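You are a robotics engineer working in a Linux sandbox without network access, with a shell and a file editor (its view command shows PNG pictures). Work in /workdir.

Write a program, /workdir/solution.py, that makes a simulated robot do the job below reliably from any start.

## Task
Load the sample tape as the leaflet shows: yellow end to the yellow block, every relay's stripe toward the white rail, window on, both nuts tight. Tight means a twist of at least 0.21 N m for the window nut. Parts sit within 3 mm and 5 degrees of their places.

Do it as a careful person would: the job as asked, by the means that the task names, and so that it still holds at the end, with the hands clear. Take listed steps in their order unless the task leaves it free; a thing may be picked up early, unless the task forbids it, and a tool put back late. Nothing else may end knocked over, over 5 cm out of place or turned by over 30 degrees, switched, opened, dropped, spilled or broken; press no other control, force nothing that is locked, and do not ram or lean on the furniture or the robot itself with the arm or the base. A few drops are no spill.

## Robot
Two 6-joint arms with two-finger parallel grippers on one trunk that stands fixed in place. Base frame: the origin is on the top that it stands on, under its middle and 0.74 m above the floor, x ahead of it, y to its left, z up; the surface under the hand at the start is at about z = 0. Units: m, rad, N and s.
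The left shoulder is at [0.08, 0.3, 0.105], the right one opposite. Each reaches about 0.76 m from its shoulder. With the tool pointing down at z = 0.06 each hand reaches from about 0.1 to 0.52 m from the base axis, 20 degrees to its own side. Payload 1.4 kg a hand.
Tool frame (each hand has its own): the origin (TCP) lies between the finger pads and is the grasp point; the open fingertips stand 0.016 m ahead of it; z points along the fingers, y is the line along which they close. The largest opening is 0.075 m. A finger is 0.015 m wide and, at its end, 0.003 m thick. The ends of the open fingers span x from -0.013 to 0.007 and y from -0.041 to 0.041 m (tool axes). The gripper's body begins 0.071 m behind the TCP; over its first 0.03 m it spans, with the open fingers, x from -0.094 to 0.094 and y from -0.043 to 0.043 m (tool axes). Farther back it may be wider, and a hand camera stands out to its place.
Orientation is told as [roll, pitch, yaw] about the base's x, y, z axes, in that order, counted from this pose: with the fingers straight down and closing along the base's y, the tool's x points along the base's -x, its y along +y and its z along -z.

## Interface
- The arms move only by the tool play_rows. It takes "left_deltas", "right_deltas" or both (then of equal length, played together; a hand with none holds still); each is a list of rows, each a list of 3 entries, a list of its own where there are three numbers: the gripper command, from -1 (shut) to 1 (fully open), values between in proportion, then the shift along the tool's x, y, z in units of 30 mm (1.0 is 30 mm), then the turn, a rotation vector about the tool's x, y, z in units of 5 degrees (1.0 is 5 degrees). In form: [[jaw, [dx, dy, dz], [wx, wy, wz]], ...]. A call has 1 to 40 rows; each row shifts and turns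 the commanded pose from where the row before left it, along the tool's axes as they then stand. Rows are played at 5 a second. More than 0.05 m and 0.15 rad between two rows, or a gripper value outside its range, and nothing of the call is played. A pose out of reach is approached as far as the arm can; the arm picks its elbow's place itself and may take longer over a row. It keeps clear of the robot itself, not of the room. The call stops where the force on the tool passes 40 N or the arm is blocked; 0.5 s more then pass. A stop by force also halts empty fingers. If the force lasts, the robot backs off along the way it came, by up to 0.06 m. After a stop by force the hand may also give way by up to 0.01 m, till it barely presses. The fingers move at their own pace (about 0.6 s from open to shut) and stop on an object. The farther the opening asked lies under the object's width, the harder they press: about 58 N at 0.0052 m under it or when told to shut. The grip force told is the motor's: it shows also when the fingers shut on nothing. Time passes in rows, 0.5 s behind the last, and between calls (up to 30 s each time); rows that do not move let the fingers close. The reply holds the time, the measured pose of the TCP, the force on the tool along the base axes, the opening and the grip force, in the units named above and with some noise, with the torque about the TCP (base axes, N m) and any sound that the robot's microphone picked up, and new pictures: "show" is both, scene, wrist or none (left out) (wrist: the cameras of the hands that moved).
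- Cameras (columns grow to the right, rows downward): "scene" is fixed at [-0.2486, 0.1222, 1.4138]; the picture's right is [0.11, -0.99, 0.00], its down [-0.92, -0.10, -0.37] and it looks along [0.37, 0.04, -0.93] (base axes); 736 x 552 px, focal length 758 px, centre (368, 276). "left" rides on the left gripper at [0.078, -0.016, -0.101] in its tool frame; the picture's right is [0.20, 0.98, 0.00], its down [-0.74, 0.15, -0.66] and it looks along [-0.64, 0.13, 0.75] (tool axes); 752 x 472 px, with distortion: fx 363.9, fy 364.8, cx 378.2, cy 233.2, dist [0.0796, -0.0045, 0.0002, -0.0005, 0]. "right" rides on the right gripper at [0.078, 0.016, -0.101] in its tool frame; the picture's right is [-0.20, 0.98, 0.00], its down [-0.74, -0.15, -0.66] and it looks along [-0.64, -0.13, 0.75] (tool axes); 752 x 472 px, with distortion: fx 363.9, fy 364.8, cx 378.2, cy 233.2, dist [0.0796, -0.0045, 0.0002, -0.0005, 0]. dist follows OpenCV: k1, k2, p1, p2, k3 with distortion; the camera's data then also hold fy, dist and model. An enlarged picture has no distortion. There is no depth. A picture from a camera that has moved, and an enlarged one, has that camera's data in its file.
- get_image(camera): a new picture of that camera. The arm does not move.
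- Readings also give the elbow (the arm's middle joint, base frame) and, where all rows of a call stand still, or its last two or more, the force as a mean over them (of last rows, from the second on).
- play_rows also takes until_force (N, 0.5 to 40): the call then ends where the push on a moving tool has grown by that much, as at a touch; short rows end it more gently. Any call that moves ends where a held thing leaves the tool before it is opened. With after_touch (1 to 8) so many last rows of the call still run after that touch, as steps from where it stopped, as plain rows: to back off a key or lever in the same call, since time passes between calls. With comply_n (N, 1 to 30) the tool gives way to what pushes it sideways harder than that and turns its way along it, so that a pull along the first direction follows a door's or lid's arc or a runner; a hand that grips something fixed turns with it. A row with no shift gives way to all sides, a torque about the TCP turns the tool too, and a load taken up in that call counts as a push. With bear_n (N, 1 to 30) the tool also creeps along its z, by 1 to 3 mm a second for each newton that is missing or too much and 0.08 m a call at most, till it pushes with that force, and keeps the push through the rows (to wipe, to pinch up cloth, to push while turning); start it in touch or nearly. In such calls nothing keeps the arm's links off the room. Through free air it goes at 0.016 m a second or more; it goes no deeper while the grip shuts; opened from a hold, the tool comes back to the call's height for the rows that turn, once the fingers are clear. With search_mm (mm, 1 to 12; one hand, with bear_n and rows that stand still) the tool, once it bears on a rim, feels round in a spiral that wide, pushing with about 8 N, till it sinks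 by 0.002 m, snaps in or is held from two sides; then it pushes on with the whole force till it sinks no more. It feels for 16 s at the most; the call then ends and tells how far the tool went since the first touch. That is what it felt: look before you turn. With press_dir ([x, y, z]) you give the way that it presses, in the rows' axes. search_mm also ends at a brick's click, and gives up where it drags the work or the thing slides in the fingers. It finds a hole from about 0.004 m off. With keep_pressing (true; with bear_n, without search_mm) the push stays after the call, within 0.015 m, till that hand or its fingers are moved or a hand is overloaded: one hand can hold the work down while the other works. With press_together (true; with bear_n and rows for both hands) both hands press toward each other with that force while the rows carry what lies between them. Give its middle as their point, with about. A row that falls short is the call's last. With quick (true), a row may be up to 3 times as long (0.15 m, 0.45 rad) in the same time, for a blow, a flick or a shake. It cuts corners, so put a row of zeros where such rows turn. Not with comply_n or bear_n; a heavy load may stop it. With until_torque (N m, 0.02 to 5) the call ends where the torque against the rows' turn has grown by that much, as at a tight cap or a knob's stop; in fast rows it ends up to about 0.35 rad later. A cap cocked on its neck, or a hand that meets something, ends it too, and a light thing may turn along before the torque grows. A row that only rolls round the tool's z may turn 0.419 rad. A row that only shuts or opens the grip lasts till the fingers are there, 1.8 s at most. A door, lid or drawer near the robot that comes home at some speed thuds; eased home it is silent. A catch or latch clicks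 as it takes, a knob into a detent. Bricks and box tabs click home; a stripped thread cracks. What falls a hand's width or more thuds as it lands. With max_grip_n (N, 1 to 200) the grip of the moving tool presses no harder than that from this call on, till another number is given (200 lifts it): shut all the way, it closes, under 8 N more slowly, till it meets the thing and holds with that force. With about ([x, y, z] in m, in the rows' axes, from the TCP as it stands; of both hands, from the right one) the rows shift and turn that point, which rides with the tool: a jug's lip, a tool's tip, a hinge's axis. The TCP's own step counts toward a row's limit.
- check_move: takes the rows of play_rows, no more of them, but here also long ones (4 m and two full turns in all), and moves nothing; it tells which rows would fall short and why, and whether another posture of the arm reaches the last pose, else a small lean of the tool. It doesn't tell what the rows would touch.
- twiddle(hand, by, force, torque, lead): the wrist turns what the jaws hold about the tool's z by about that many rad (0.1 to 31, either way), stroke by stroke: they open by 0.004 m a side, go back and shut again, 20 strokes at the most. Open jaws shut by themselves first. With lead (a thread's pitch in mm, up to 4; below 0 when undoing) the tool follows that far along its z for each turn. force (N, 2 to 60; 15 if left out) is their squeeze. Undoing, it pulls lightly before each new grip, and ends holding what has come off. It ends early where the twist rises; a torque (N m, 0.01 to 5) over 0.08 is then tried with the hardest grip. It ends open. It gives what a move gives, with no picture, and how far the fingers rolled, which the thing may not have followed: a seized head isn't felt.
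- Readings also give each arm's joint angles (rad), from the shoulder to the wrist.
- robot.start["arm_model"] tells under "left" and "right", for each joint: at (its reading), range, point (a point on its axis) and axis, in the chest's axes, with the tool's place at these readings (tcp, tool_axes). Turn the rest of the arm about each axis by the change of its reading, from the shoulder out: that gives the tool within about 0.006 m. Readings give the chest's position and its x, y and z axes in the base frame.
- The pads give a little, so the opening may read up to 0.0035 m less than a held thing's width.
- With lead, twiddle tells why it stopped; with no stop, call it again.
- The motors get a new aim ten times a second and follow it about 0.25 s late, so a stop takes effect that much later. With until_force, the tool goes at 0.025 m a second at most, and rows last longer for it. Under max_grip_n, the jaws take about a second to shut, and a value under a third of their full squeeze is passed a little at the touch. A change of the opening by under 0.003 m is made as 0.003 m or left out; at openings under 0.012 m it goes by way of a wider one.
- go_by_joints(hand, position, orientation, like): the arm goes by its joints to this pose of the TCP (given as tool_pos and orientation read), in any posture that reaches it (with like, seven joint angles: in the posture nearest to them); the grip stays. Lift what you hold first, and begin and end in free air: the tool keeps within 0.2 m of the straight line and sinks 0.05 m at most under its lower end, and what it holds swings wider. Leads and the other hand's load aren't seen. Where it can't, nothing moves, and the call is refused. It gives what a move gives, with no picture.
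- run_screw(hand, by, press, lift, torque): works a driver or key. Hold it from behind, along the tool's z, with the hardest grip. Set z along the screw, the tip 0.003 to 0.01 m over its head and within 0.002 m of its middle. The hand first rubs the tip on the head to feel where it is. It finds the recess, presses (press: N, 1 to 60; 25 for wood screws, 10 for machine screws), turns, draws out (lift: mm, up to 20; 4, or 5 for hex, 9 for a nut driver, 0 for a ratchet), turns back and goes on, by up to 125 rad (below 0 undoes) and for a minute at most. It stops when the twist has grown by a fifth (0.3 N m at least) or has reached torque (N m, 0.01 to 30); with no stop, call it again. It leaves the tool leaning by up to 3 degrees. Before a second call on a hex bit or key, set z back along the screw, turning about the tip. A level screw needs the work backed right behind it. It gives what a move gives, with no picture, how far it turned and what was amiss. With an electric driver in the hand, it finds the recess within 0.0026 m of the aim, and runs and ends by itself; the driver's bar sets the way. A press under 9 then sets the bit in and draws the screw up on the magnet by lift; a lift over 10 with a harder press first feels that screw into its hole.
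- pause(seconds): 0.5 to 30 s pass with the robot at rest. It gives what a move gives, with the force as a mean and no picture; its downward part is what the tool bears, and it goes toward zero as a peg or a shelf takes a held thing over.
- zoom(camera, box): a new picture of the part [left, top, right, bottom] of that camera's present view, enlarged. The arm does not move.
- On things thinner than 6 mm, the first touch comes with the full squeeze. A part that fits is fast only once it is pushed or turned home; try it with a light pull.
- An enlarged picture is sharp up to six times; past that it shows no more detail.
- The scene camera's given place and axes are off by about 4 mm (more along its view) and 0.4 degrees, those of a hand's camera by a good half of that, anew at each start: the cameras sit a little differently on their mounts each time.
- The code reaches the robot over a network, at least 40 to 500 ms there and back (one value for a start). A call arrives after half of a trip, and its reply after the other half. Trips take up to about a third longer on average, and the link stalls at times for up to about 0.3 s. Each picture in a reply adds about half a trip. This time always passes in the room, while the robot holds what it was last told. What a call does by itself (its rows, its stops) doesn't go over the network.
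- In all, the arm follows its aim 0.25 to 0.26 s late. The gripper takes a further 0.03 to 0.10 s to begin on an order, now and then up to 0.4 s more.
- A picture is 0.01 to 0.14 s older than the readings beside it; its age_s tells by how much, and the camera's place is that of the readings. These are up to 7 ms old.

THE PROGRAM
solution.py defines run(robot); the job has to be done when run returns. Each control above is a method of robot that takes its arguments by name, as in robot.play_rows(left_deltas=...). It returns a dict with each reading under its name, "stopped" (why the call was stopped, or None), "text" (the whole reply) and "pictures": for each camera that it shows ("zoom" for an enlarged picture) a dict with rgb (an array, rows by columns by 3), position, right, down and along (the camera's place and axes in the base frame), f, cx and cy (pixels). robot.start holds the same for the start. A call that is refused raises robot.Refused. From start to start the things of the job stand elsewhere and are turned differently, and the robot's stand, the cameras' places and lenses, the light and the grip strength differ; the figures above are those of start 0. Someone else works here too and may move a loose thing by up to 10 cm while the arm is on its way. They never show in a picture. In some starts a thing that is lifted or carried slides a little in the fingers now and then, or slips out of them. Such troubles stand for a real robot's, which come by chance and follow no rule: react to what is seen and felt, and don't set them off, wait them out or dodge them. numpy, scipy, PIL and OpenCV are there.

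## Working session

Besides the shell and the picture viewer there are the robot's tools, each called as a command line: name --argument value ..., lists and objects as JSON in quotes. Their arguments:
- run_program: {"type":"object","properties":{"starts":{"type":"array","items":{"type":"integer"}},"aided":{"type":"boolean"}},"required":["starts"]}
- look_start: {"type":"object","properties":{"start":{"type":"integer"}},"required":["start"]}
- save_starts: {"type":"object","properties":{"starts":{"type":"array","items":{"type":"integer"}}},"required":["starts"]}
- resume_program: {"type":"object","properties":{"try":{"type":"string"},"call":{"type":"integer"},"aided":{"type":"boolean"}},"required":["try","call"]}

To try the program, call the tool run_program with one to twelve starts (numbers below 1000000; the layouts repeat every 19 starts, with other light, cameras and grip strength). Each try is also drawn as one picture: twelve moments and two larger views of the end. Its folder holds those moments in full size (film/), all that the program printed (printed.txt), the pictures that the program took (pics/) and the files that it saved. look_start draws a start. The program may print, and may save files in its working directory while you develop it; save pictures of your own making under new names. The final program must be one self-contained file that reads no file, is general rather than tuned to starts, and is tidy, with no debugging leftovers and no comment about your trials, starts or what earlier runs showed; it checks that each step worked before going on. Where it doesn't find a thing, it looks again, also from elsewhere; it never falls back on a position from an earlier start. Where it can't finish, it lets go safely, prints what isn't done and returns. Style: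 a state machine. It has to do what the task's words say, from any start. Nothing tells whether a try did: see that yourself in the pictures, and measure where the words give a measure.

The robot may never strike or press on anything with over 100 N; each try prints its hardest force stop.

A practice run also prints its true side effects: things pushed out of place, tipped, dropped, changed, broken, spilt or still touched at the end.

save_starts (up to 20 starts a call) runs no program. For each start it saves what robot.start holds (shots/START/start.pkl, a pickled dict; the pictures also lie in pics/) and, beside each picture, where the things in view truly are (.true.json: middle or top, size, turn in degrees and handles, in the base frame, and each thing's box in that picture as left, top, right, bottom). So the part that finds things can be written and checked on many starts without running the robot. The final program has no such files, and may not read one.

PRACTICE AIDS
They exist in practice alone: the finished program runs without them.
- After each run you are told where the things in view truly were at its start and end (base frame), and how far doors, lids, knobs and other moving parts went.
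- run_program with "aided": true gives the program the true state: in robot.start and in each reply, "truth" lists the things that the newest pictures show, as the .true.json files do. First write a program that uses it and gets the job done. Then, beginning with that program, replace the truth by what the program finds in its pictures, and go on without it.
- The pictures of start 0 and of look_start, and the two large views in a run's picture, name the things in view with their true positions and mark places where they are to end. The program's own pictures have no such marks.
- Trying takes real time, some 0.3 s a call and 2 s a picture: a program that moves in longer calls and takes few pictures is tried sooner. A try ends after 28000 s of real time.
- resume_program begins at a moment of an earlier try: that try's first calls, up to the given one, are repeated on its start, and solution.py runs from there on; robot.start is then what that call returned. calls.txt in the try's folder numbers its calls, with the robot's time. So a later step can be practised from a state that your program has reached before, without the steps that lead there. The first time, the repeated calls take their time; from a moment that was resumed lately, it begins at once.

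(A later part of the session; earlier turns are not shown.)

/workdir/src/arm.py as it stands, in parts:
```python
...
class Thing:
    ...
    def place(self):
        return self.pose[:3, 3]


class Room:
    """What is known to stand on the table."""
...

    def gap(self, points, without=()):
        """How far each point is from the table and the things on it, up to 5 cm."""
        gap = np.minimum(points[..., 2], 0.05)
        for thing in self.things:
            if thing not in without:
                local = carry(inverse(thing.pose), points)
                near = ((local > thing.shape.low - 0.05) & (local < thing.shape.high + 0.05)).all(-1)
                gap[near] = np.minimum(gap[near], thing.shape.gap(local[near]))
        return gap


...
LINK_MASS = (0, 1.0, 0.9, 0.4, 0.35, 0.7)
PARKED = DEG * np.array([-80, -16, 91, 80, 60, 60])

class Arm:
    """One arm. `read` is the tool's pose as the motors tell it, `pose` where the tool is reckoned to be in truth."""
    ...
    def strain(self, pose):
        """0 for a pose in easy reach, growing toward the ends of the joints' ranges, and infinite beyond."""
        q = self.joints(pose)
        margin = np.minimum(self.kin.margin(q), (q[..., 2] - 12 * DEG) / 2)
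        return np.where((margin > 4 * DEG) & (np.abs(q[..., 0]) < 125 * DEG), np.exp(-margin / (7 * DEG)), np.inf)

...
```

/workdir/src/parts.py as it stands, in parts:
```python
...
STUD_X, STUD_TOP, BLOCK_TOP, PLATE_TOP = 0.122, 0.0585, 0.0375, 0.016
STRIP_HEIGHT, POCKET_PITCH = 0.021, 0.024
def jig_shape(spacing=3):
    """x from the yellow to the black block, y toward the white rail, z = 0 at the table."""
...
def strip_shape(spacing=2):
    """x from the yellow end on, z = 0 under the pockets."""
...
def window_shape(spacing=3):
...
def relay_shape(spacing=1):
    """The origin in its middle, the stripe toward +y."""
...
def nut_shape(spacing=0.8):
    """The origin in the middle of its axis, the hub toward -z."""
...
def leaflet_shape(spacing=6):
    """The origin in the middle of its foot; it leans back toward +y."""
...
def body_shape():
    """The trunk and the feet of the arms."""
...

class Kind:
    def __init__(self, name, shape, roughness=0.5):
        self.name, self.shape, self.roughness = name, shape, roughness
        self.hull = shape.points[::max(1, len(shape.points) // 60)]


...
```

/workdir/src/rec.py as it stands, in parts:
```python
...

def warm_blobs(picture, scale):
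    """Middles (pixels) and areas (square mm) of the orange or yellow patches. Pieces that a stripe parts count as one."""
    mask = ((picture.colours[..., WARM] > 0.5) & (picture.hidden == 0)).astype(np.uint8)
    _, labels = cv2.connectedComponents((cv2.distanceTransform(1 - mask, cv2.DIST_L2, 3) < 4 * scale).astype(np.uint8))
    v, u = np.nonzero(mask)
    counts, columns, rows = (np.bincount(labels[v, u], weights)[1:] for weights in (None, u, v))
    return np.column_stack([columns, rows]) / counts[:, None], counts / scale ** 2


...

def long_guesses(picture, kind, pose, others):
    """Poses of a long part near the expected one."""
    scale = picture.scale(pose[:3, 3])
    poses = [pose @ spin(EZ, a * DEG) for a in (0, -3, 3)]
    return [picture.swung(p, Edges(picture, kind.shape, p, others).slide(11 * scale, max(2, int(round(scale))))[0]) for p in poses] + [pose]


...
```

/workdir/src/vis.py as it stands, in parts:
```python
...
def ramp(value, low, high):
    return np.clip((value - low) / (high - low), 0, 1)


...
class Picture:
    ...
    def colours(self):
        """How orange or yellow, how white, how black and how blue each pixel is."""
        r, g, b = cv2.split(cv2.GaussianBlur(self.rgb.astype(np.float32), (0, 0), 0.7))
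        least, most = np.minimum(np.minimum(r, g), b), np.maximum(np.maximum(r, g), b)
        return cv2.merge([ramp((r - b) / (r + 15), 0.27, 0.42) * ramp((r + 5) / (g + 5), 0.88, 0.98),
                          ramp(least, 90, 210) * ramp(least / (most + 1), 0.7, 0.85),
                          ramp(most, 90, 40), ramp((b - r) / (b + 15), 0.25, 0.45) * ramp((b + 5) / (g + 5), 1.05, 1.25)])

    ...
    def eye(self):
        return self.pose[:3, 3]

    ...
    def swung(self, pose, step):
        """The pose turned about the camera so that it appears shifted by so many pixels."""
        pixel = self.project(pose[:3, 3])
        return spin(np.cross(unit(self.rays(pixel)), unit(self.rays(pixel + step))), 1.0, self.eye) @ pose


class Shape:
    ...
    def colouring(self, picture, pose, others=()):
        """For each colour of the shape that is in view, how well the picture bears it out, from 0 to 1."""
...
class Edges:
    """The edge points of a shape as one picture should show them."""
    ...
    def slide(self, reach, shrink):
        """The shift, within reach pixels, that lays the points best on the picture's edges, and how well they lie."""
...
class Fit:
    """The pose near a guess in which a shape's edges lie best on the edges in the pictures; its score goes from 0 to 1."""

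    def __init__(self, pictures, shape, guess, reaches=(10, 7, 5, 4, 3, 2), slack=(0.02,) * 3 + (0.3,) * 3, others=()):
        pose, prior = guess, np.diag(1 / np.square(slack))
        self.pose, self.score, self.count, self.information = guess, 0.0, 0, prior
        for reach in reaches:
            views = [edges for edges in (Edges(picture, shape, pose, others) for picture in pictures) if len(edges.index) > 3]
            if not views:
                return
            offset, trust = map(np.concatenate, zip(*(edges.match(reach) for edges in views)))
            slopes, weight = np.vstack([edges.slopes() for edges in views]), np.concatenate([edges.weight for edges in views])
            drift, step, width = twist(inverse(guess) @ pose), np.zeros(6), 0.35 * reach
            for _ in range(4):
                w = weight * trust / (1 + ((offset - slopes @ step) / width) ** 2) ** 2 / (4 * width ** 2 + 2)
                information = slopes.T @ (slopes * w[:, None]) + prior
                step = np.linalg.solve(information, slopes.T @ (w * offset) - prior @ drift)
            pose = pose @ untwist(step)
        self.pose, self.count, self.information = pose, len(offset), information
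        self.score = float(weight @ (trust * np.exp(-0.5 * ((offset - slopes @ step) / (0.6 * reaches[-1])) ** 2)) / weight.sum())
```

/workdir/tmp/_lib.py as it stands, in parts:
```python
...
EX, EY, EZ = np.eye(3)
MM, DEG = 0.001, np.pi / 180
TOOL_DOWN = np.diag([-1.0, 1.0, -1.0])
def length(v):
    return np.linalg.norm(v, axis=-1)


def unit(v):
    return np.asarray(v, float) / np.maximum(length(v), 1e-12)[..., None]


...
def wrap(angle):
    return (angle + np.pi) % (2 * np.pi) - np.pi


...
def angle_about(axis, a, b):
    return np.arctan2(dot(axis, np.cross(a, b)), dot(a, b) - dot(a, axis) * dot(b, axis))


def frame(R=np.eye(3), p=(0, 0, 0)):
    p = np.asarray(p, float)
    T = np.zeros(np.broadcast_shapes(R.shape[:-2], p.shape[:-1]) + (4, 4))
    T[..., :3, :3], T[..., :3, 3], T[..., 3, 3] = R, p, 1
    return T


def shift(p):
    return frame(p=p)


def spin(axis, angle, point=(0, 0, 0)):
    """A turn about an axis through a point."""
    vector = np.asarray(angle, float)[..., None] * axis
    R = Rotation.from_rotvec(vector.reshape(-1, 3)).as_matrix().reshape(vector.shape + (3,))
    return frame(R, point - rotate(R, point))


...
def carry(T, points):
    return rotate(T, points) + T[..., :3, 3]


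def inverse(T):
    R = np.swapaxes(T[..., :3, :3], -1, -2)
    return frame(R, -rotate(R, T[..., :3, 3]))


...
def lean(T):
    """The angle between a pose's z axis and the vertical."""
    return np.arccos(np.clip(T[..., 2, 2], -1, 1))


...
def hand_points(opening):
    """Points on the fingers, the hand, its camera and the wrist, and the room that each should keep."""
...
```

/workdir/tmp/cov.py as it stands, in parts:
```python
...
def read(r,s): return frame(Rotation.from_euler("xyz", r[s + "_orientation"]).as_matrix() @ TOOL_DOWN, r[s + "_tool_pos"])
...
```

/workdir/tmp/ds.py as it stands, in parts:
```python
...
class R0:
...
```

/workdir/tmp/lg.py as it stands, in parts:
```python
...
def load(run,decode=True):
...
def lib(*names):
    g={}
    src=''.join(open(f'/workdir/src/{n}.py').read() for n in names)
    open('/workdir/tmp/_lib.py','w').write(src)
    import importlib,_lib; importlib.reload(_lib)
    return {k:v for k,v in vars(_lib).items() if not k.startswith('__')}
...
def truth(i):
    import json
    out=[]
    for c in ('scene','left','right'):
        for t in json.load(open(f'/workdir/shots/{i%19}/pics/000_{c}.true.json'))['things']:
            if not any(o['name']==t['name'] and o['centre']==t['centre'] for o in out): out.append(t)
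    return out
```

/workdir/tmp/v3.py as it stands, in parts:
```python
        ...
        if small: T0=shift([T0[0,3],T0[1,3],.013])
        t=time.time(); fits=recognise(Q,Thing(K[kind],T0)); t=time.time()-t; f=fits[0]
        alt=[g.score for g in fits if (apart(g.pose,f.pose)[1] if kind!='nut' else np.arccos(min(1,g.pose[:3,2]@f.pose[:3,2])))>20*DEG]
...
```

View /workdir/tmp/a.png

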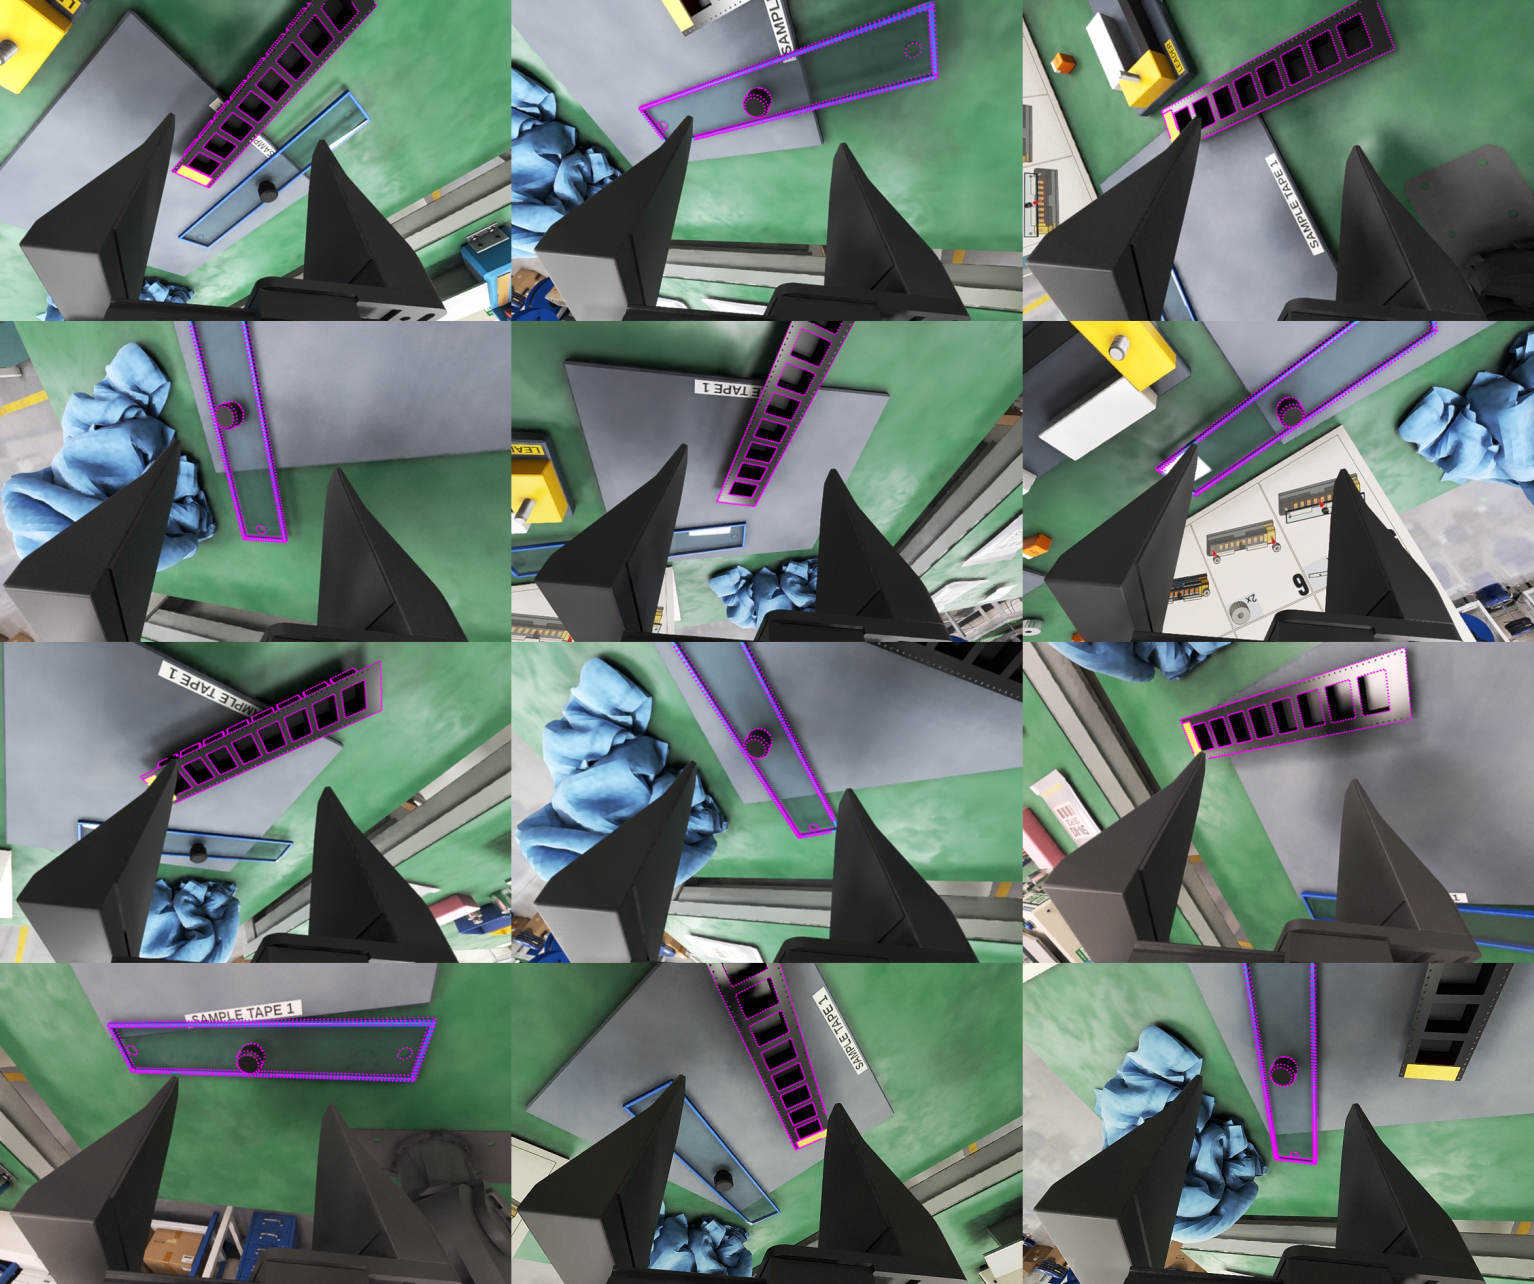

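```bash
cd /workdir; python - <<'E'
s=open('src/parts.py').read()
a=s.index('class Kind:')
s=s[:a]+'''PITCHES = wrap(np.arange(24) * 15 * DEG)
TIP = MM * np.array([0.8, 0, 16])
FACES = np.array([np.eye(4), spin(EY, np.pi / 2), spin(EY, -np.pi / 2), spin(EX, np.pi / 2), spin(EX, -np.pi / 2), spin(EX, np.pi)])


class Kind:
    """A kind of thing: its shape, and the fit score from which a sighting of it is believed."""

    def __init__(self, name, shape, belief=0.5, roughness=0.5):
        self.name, self.shape, self.belief, self.roughness = name, shape, belief, roughness
        self.hull = shape.points[::max(1, len(shape.points) // 60)]
        self.size = length(shape.high - shape.low)
        self.small = self.size < 0.06

    def held(self, yaws, widths, tip, force, faces=1, twins=1):
        """Its grips, by yaw and pitch: their widths (mm), the height of the fingertips in it (mm) and the squeeze (N).
        It can be set down on so many faces, and looks the same in so many turns."""
        upright = np.cos(PITCHES) > 0.8
        heights = MM * np.where(upright, tip + 5.5 * np.abs(np.sin(PITCHES)), 0)
        turned = spin(EZ, DEG * np.array(yaws))[:, None] @ frame(TOOL_DOWN) @ spin(EY, PITCHES)
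        self.grips = shift(heights[:, None] * EZ) @ turned @ shift(-TIP)
        self.awkward = np.where(upright | self.small, 0.0, np.inf)
        self.widths, self.force = MM * np.resize(widths, len(yaws)), force
        self.faces, self.twins = FACES[:faces], spin(EZ, np.arange(twins) * 2 * np.pi / twins)
        return self

    def foot(self, pose):
        """The height of its lowest point in a pose."""
        return (pose[..., 2, :3] @ self.shape.points.T).min(-1) + pose[..., 2, 3]


BODY, LEAFLET, JIG = Kind("robot", body_shape()), Kind("leaflet", leaflet_shape()), Kind("jig", jig_shape(), 0.4)
STRIP = Kind("strip", strip_shape()).held((0, 180), 44, 13, 8)
RELAY = Kind("relay", relay_shape()).held((0, 90, 180, 270), (24, 15), 0, 20, faces=5)
WINDOW = Kind("window", window_shape()).held(range(0, 360, 30), 22, 10, 30, twins=2)
NUT = Kind("nut", nut_shape(), 0.6, 1.1).held(range(0, 360, 30), 30, -2, 20, faces=2, twins=12)
'''
open('src/parts.py','w').write(s)

s=open('src/vis.py').read()
s=s.replace('''    def __init__(self, pictures, shape, guess, reaches=(10, 7, 5, 4, 3, 2), slack=(0.02,) * 3 + (0.3,) * 3, others=()):
        pose, prior = guess, np.diag(1 / np.square(slack))
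''','''    def __init__(self, pictures, shape, guess, reaches, slack=(0.02,) * 3 + (0.3,) * 3, axes=np.eye(3), others=()):
        scaled = np.kron(np.eye(2), axes) / np.array(slack)[:, None]
        pose, prior = guess, scaled.T @ scaled
''')
open('src/vis.py','w').write(s)

s=open('src/rec.py').read()
a=s.index('FACES = '); b=s.index('def warm_blobs')
s=s[:a]+s[b:]
a=s.index('def long_guesses')
s=s[:a]+'''def slid(picture, kind, pose, reach, others=()):
    """The pose moved across the picture, by up to reach mm, to where the outlines lie best."""
    scale = picture.scale(pose[:3, 3])
    return picture.swung(pose, Edges(picture, kind.shape, pose, others).slide(reach * scale, max(2, int(round(scale))))[0])


def refine(picture, kind, guess, reach, others=(), **options):
    """Fits a part from a guess that is within reach mm. Colours that the picture belies lower the score."""
    scale = picture.scale(guess[:3, 3])
    last = max(2, kind.roughness * scale)
    reaches = np.round(np.geomspace(max(reach * scale, last + 1), last, 4 + int(reach))).astype(int)
    fit = Fit([picture], kind.shape, guess, reaches, others=others, **options)
    fit.colours = kind.shape.colouring(picture, fit.pose, others)
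    fit.score *= np.prod([0.4 + 0.6 * ramp(agree, 0, 0.7) for agree in fit.colours.values()]) * ramp(fit.count, 10, 40)
    return fit


def best_fit(picture, kind, guesses, reach, others=(), **options):
    """The best of the fits from several guesses. Near twin edges can hold a fit back, so it is also tried nearer and farther."""
    best = max((refine(picture, kind, guess, reach, others, **options) for guess in guesses), key=lambda fit: fit.score)
    nudges = [shift(share * (best.pose[:3, 3] - picture.eye)) @ best.pose for share in (-0.025, 0.025) if kind.small]
    return max([best] + [refine(picture, kind, guess, 1, others, **options) for guess in nudges], key=lambda fit: fit.score)


def levelled(pose):
    """The pose turned to lie flat on its lowest face."""
    up = FACES[np.argmax(FACES[:, 2, :3] @ pose[2, :3]), 2, :3]
    axis = np.cross(up, pose[2, :3])
    return pose @ spin(unit(axis), np.arcsin(min(length(axis), 1)))


def recognise(picture, thing, others=()):
    """Fits a small thing that may be turned any way, or a long one that may be a little off."""
    kind = thing.kind
    if not kind.small:
        guesses = [slid(picture, kind, thing.pose @ spin(EZ, a * DEG), 11, others) for a in (0, -3, 3)]
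        return best_fit(picture, kind, guesses + [thing.pose], 6, others)
    guesses = (relay_guesses if kind is RELAY else nut_guesses)(picture, thing.place) + [slid(picture, kind, thing.pose, 8, others)]
    fit = best_fit(picture, kind, guesses, 3, others)
    flat = best_fit(picture, kind, [levelled(fit.pose)], 2, others, slack=[0.02] * 3 + [0.6 * DEG] * 3)
    if flat.score > fit.score - 0.04:
        fit = flat
    if kind is NUT:
        axis = fit.pose[:3, 2]
        fit.pose = fit.pose @ spin(EZ, angle_about(axis, fit.pose[:3, 0], EX if abs(axis[2]) > 0.99 else np.cross(EZ, axis)))
    return fit
'''
open('src/rec.py','w').write(s)
s=open('src/arm.py').read()
s=s.replace("PARKED = DEG * np.array([-80, -16, 91, 80, 60, 60])","PARKED = DEG * np.array([-45, -16, 91, 80, 60, 60])")
open('src/arm.py','w').write(s)
E
cat > src/plan.py <<'E'


# ---------------------------------------------------------------- choosing a grip, and where to change it

BACK_OFF = shift([0, 0, -0.035])
FINGER_ROOM = 0.016
HOP = 1.5


def efforts(arm, thing, poses):
    """The cost of holding a thing in each of the poses with each of its grips; infinite where the hand cannot."""
    kind = thing.kind
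    T = poses[:, None, None] @ kind.grips
    tilt = np.pi - lean(T)
    cost = np.where((tilt < 52 * DEG) & (np.abs(T[..., 2, 1]) < 0.6), kind.awkward + 0.8 * tilt ** 2 + T[..., 2, 1] ** 2, np.inf)
    some = np.nonzero(np.isfinite(cost))
    cost[some] += arm.strain(T[some]) + arm.strain(T[some] @ BACK_OFF)
    some = np.nonzero(np.isfinite(cost))
    points, keep = map(np.array, zip(*(hand_points(width + FINGER_ROOM) for width in kind.widths)))
    spare = (arm.room.gap(carry(T[some][:, None], points[some[1]]), [thing]) - keep[some[1]]).min(1, initial=1)
    cost[some] += np.where(spare > 0, 0.3 * np.exp(-spare / 0.004), np.inf)
    return cost


def resting_poses(arms, thing):
    """Poses in which a thing can be put down between the arms, clear of everything else."""
    kind, room = thing.kind, arms[0].room
    spots = np.mgrid[0.13:0.41:0.02, -0.3:0.35:0.02, 0.05:0.06:1].reshape(3, -1).T
    free = room.gap(spots * [1, 1, 0.2], [thing], floor=False)
    rank = np.max([length(spots - arm.kin.base) for arm in arms], 0) + 5 * (0.05 - free) + room.unevenness(spots)
    chosen = []
    for k in np.argsort(rank):
        if len(chosen) < (8 if kind.small else 20) and all(length(spots[k] - spot) > 0.07 for spot in chosen):
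            chosen.append(spots[k])
    poses = (shift(chosen)[:, None, None] @ spin(EZ, np.arange(12) * 30 * DEG)[:, None] @ kind.faces).reshape(-1, 4, 4)
    poses[:, 2, 3] -= kind.foot(poses)
    return poses[room.gap(carry(poses[:, None], kind.hull), [thing], floor=False).min(1) > 0.015]


class Plan:
    """The arm and the grip for a thing's next move, and its goal: the seat, or a rest from which it is taken anew."""

    def __init__(self, arms, thing, seat, spoiled=()):
        kind = thing.kind
        lying = shift(max(-kind.foot(thing.pose), 0) * EZ) @ thing.pose
        taking = np.array([efforts(arm, thing, lying[None])[0] for arm in arms])
        for grip in spoiled:
            taking[grip] += 0.5
        seating = np.array([efforts(arm, thing, seat.poses(seat.release)) for arm in arms]) + seat.awkward
        direct = onward = seating.min(1)
        if (taking + direct).min() > taking.min() + HOP:
            rests = resting_poses(arms, thing)
            holding = np.array([efforts(arm, thing, rests) for arm in arms])
            tipped = np.array([holding, np.roll(holding, -1, -1) + 0.4, np.roll(holding, 1, -1) + 0.4])[:3 if kind is RELAY else 1]
            putting = tipped.min(0) + HOP
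            for _ in range(4 if len(rests) else 0):
                via = putting + (holding + onward[:, None]).min((0, 2, 3))[:, None, None]
                onward = np.minimum(direct, via.min(1))
        self.choice = a, y, p = np.unravel_index(np.argmin(taking + onward), taking.shape)
        self.cost = (taking + onward)[a, y, p]
        self.arm, self.grip, self.width = arms[a], kind.grips[y, p], kind.widths[y]
        self.twin, self.rest = np.argmin(seating[a, :, y, p]), None
        if onward[a, y, p] < direct[a, y, p]:
            k = np.argmin(via[a, :, y, p])
            other = (p + (0, 1, -1)[np.argmin(tipped[:, a, k, y, p])]) % len(PITCHES)
            self.rest = rests[k] @ kind.grips[y, other] @ inverse(self.grip)


class Seat:
    """A part's place in the jig. It meets the jig from `entry` above that place, and is let go `release` above it."""

    def __init__(self, name, kind, jig, place, entry, release, awkward=0.0):
        self.name, self.kind, self.jig, self.place = name, kind, jig, np.array(place)
        self.entry, self.release, self.awkward = entry, release, awkward
        self.thing = None

    def poses(self, height=0.0):
        return self.jig.pose @ shift(self.place + height * EZ) @ self.kind.twins


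def leaflet_steps(jig):
    """The seats in the order of the leaflet."""
    seats = [Seat("the strip", STRIP, jig, (0, 0, PLATE_TOP), 0.02, 0.0)]
    seats += [Seat("relay %d" % (k + 1), RELAY, jig, ((k - 3.5) * POCKET_PITCH, 0, PLATE_TOP + 0.0095), 0.0205, 0.0128) for k in range(8)]
    seats.append(Seat("the window", WINDOW, jig, (0, 0, BLOCK_TOP), STUD_TOP - BLOCK_TOP, 0.0))
    plumb = np.where(PITCHES == 0, 0, np.inf)
    return seats + [Seat("the nut at the %s block" % end, NUT, jig, (x, 0, BLOCK_TOP + 0.014), 0.016, 0.012, plumb)
                    for end, x in (("yellow", -STUD_X), ("black", STUD_X))]
E
python - <<'E'
s=open('/workdir/src/arm.py').read()
s=s.replace('''    def gap(self, points, without=()):
        """How far each point is from the table and the things on it, up to 5 cm."""
        gap = np.minimum(points[..., 2], 0.05)
''','''    def unevenness(self, points):
        return 0

    def gap(self, points, without=(), floor=True):
        """How far each point is from the table and the things on it, up to 5 cm."""
        gap = np.minimum(points[..., 2] + (0 if floor else 1), 0.05)
''')
open('/workdir/src/arm.py','w').write(s)
E
cd tmp; sed -i 's/fits=recognise(Q,Thing(K\[kind\],T0)); t=time.time()-t; f=fits\[0\]/f=recognise(Q,Thing(K[kind],T0)); t=time.time()-t; fits=[]/' v3.py; python v3.py relay nut | awk '{split($0,a,"tilt"); print $1,$2,$3,a[2]}' | cut -c1-40 | paste - - - 
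cat > p1.py <<'E'
from lg import *
import time
G=lib('kin','vis','parts','hand','rec','arm','plan'); globals().update(G)
from ds import R0
KINDS = {"tape jig": JIG, "carrier strip": STRIP, "relay": RELAY, "jig window": WINDOW, "window nut": NUT, "leaflet": LEAFLET}
def true_thing(t):
    k = KINDS[t["name"]]; c = np.array(t["centre"]); R = spin(EZ, t["yaw"] * DEG)
    if k.small: R=R@spin(EY,t['tilt']*DEG)
    off = {JIG: (0, 0, -c[2]), STRIP: (0, 0, -.0105), WINDOW: (0, 0, -.0125), LEAFLET: (0, -.0965, -c[2])}.get(k, (0, 0, 0))
    return Thing(k, shift(c) @ R @ shift(off))
for i in range(19):
    st=pickle.load(open(f'/workdir/shots/{i}/start.pkl','rb')); room=Room(); arms=[Arm(R0(st),s,room) for s in('left','right')]
    room.things+=[true_thing(t) for t in truth(i) if t['name'] in KINDS]
    jig=[t for t in room.things if t.kind is JIG]
    if not jig: print(i,'no jig'); continue
    jig=jig[0]; loose=[t for t in room.things if t.kind in(STRIP,RELAY,WINDOW,NUT)]; out=[]; t0=time.time()
    for seat in leaflet_steps(jig):
        c=[t for t in loose if t.kind is seat.kind]
        if not c: out.append('-'); continue
        t=max(c,key=lambda t:t.place[1]); loose.remove(t); s=seat.kind.name[0].upper()
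        for hop in range(4):
            p=Plan(arms,t,seat); s+='%s%d'%(p.arm.side[0],round(PITCHES[p.choice[2]]/DEG))
            if not np.isfinite(p.cost): s+='!!!(%.2f,%.2f)'%tuple(t.place[:2]); break
            if p.rest is None: s+='(%.1f)'%p.cost; break
            t.pose=levelled(p.rest); t.pose[2,3]-=t.kind.foot(t.pose); s+='>'
        t.pose=seat.poses()[0]; out.append(s)
    print(i,' '.join(out),'%.0fs'%(time.time()-t0))
E
python p1.py
```

```text
t0 relay 0.82  32/32 yaw -0 [1.  0.9] 0.	t0 relay 0.80  1/0 yaw -0 [1.  0.7] 0.3s	t0 relay 0.77  1/0 yaw 0 [1.  0.9] 0.2s
t0 relay 0.76  0/0 yaw 1 [1. 1.] 0.3s	t0 relay 0.69  1/0 yaw 1 [1. 1.] 0.3s	t0 relay 0.75  0/0 yaw 1 [1. 1.] 0.3s
t0 relay 0.77  0/0 yaw 1 [1. 1.] 0.3s	t0 relay 0.80  0/0 yaw 0 [1. 1.] 0.3s	t0 nut 0.89  0/0 yaw -116 [] 0.2s
t0 nut 0.94  0/0 yaw 155 [] 0.2s	10 relay 0.68  0/0 yaw 0 [1. 1.] 0.3s	10 relay 0.80  1/0 yaw 1 [1. 1.] 0.3s
10 relay 0.77  1/0 yaw -0 [1.  0.9] 0.3s	10 relay 0.81  0/0 yaw -0 [1.  0.8] 0.3s	10 relay 0.77  0/0 yaw 0 [1. 1.] 0.3s
10 relay 0.74  90/90 yaw -108 [1. 1. 1.]	10 relay 0.73  0/0 yaw -0 [1. 1.] 0.3s	10 relay 0.75  0/0 yaw -0 [1. 1.] 0.3s
10 nut 0.88  0/0 yaw -86 [] 0.2s	10 nut 0.84  5/6 yaw 148 [] 0.2s	12 relay 0.83  0/0 yaw -0 [1.  0.9] 0.3s
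12 relay 0.74  0/0 yaw -0 [1.  0.9] 0.3s	12 relay 0.84  0/0 yaw 1 [1.  0.9] 0.3s	12 relay 0.84  1/0 yaw 1 [1.  0.9] 0.3s
12 relay 0.84  0/0 yaw 0 [1.  0.8] 0.3s	12 relay 0.78  0/0 yaw 0 [1.  0.8] 0.3s	12 relay 0.82  1/0 yaw 0 [1. 1.] 0.3s
12 relay 0.78  0/0 yaw 0 [1. 1.] 0.3s	12 nut 0.90  0/0 yaw 69 [] 0.2s	12 nut 0.86  0/0 yaw 4 [] 0.2s
15 relay 0.74  0/0 yaw 0 [1.  0.8] 0.3s	15 relay 0.72  1/0 yaw 0 [1. 1.] 0.3s	15 relay 0.78  1/0 yaw 1 [1.  0.9] 0.3s
15 relay 0.81  0/0 yaw 1 [1. 1.] 0.3s	15 relay 0.76  0/0 yaw -0 [1.  0.7] 0.3s	15 relay 0.81  0/0 yaw 1 [1. 1.] 0.3s
15 relay 0.80  0/0 yaw 0 [1. 1.] 0.3s	15 relay 0.71  90/90 yaw 48 [1.  0.5] 0.	15 nut 0.92  0/0 yaw 176 [] 0.2s
15 nut 0.90  0/0 yaw -16 [] 0.2s	t3 relay 0.83  0/0 yaw -0 [1. 1.] 0.3s	t3 relay 0.81  1/0 yaw -0 [1.  0.9] 0.3s
t3 relay 0.81  25/26 yaw 0 [1. 1.] 0.3s	t3 relay 0.81  0/0 yaw -0 [1.  0.9] 0.3s	t3 relay 0.63  20/25 yaw -0 [1. 1.] 0.3s
t3 relay 0.82  0/0 yaw 0 [1. 1.] 0.3s	t3 relay 0.63  31/0 yaw -3 [1. 1.] 0.3s	t3 relay 0.80  0/0 yaw -0 [1.  0.7] 0.3s
t3 nut 0.92  0/0 yaw 47 [] 0.2s	t3 nut 0.82  30/31 yaw -102 [] 0.2s	t5 relay 0.70  1/0 yaw -0 [1.  0.9] 0.2s
t5 relay 0.81  0/0 yaw -0 [1.  0.8] 0.2s	t5 relay 0.81  1/0 yaw 1 [1.  0.9] 0.2s	t5 relay 0.78  25/25 yaw 1 [1. 1.] 0.2s
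t5 relay 0.84  1/0 yaw -0 [1.  0.9] 0.2s	t5 relay 0.82  0/0 yaw -1 [1.  0.9] 0.2s	t5 relay 0.83  0/0 yaw 0 [1. 1.] 0.2s
t5 relay 0.83  24/25 yaw 0 [1. 1.] 0.2s	t5 nut 0.75  47/47 yaw -162 [] 0.2s	t5 nut 0.92  0/0 yaw 42 [] 0.1s
0 Sl0(0.1) Rl0(0.4) Rl-15(0.5) Rl-30(0.7) Rl-30(0.8) Rl-15(0.4) Rl-15(0.6) Rl-30(0.9) Rr-30(1.0) Wl-15(0.2) Nl0(0.3) Nr0>l0(0.2) 1s
1 Sl-15>r-15(0.2) Rl0(0.5) Rl0(0.8) Rr-15(0.5) Rr-15(0.4) Rr-15(0.5) Rr-15(0.4) Rr-15(0.4) - Wl-15(0.2) Nr0>l0(0.2) - 1s
2 Sl15(0.6) Rl0(0.4) Rr-90>l45>l0(0.3) Rr-30(0.7) Rr-15(0.6) Rr-30(0.8) Rr-60>l0(0.4) Rr-15(0.5) Rr-15(0.4) Wl-15(0.2) Nl0(0.4) Nr0(0.4) 3s
3 Sl-15>l0(0.1) Rl0(0.4) Rl-15(0.7) Rl-15(0.4) Rr-15(0.5) Rr-15(0.7) Rr-15(0.4) Rl0(0.9) - Wl0(0.2) Nl0(0.4) Nr0(0.5) 0s
4 Sl0(0.2) Rl0(0.4) Rl0(0.4) Rl-15(0.4) Rl-15(0.4) Rl-15(0.4) Rl-15(0.6) Rl-30(0.9) Rr15(1.3) Wl-15(0.2) Nr-15>l0(0.2) Nr-30>l0(0.2) 2s
5 Sl0(0.2) Rl0(0.4) Rl0(0.3) Rr-15>l0(0.4) Rl-15(0.4) Rl-15(0.5) Rl-30(0.8) Rl0(0.9) Rr-30(1.0) Wl-15(0.2) Nr0>l0(0.2) Nl0(1.1) 2s
6 Sl0(0.2) Rl0(0.4) Rl0(0.3) Rr-15(0.6) Rr-15(0.7) Rr-15(0.4) Rr-15(0.5) Rr-15(0.5) - Wl0(0.2) Nr0>l0(0.2) Nr0(0.3) 1s
7 Sl-15(0.2) Rl0(0.6) Rl15(0.4) Rl-15(0.4) Rr-15>l0(0.3) Rl0(0.5) Rl-15(0.5) Rl-30(0.8) Rr-30(0.7) Wl-15(0.2) Nl0(0.2) Nl0(0.8) 1s
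8 Sl0(0.1) Rl-15(0.5) Rl-15>l0(0.4) Rl0(0.3) Rl-15(0.4) Rl-15(0.6) Rr0>l0(0.4) Rl-30(0.9) Rr-15(0.5) Wl-15(0.2) Nl0(0.3) Nr-15>l0(0.2) 3s
9 Sl15(0.6) Rl0(0.4) Rl0(0.4) Rr-120>l45>l0(0.4) Rl-15(0.4) Rr-15(1.1) Rr-15(0.4) Rr15(0.6) Rr-15(0.5) Wl0(0.2) Nr0>l0(0.3) Nr0(0.4) 3s
10 Sr0(0.2) Rr-15(0.4) Rr-15(0.4) Rr-60>r-15(0.4) Rr0(0.3) Rr0(0.3) Rr15(0.8) Rr-15(0.4) Rr0(0.4) Wl-15(0.3) Nr0(0.3) Nr0(0.2) 1s
11 Sl0(0.2) Rl0(0.4) Rl0(0.3) Rl0(0.4) Rl-15(0.4) Rl-15(0.5) Rr-60>l0(0.4) Rl-30(0.8) Rr-30(0.8) Wl-15(0.2) Nr-30>l0(0.2) Nr-15>l0(0.2) 3s
12 Sl0(0.1) Rl0(0.4) Rl-15(0.5) Rl-15(0.4) Rr-30(0.7) Rr-45(1.3) Rr-15(0.5) Rr-15(0.6) Rr-15(0.4) Wl-15(0.2) Nl0(0.5) Nr0(1.3) 0s
13 Sl15(0.4) Rl0(0.4) Rl0(0.4) Rl-15(0.5) Rl-15(0.4) Rl-30(1.1) Rl-15(0.6) Rr-30(0.8) - Wl-15(0.2) Nl0(0.3) Nr0>l0(0.2) 1s
14 Sl0(0.1) Rl0(0.5) Rl-15(0.4) Rr-30(0.7) Rr-30(0.7) Rr-30(0.8) Rr-15(0.6) Rr-15(0.5) - Wl-15(0.2) Nr-15>l0(0.2) Nr0(1.1) 1s
15 Sl0(0.5) Rl0(0.8) Rl45>l0(0.4) Rr-15(0.4) Rr-15(0.4) Rr-15(0.4) Rr-15(0.4) Rr0(0.4) Rr0(0.4) Wl-15(0.2) Nr0>l0(0.2) Nr0(0.2) 2s
16 Sl15(1.0) Rr45>l0(0.4) Rr-15(0.6) Rr-15(0.4) Rr-15(0.5) Rr-15(0.4) Rr-15(0.5) Rr-15(0.5) - Wl-15(0.2) Nr0>l0(0.2) Nr0(0.7) 2s
17 Sl0(0.1) Rl-15(0.4) Rl-15(0.4) Rl0(0.5) Rr-30(0.7) Rr30(1.9) Rr-15(0.4) Rr-15(0.4) Rr15(0.5) Wl-15(0.2) Nr-30>l0(0.2) Nr-30>l0(0.2) 4s
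18 Sl0(0.1) Rl0(0.4) Rl0(0.3) Rl-15(0.4) Rl0(0.4) Rl-15(0.6) Rr-15>l0(0.4) Rl-30(0.9) Rr-60>l0(0.4) Wl-15(0.2) Nr-15>l0(0.2) Nr0>l0(0.2) 4s
```

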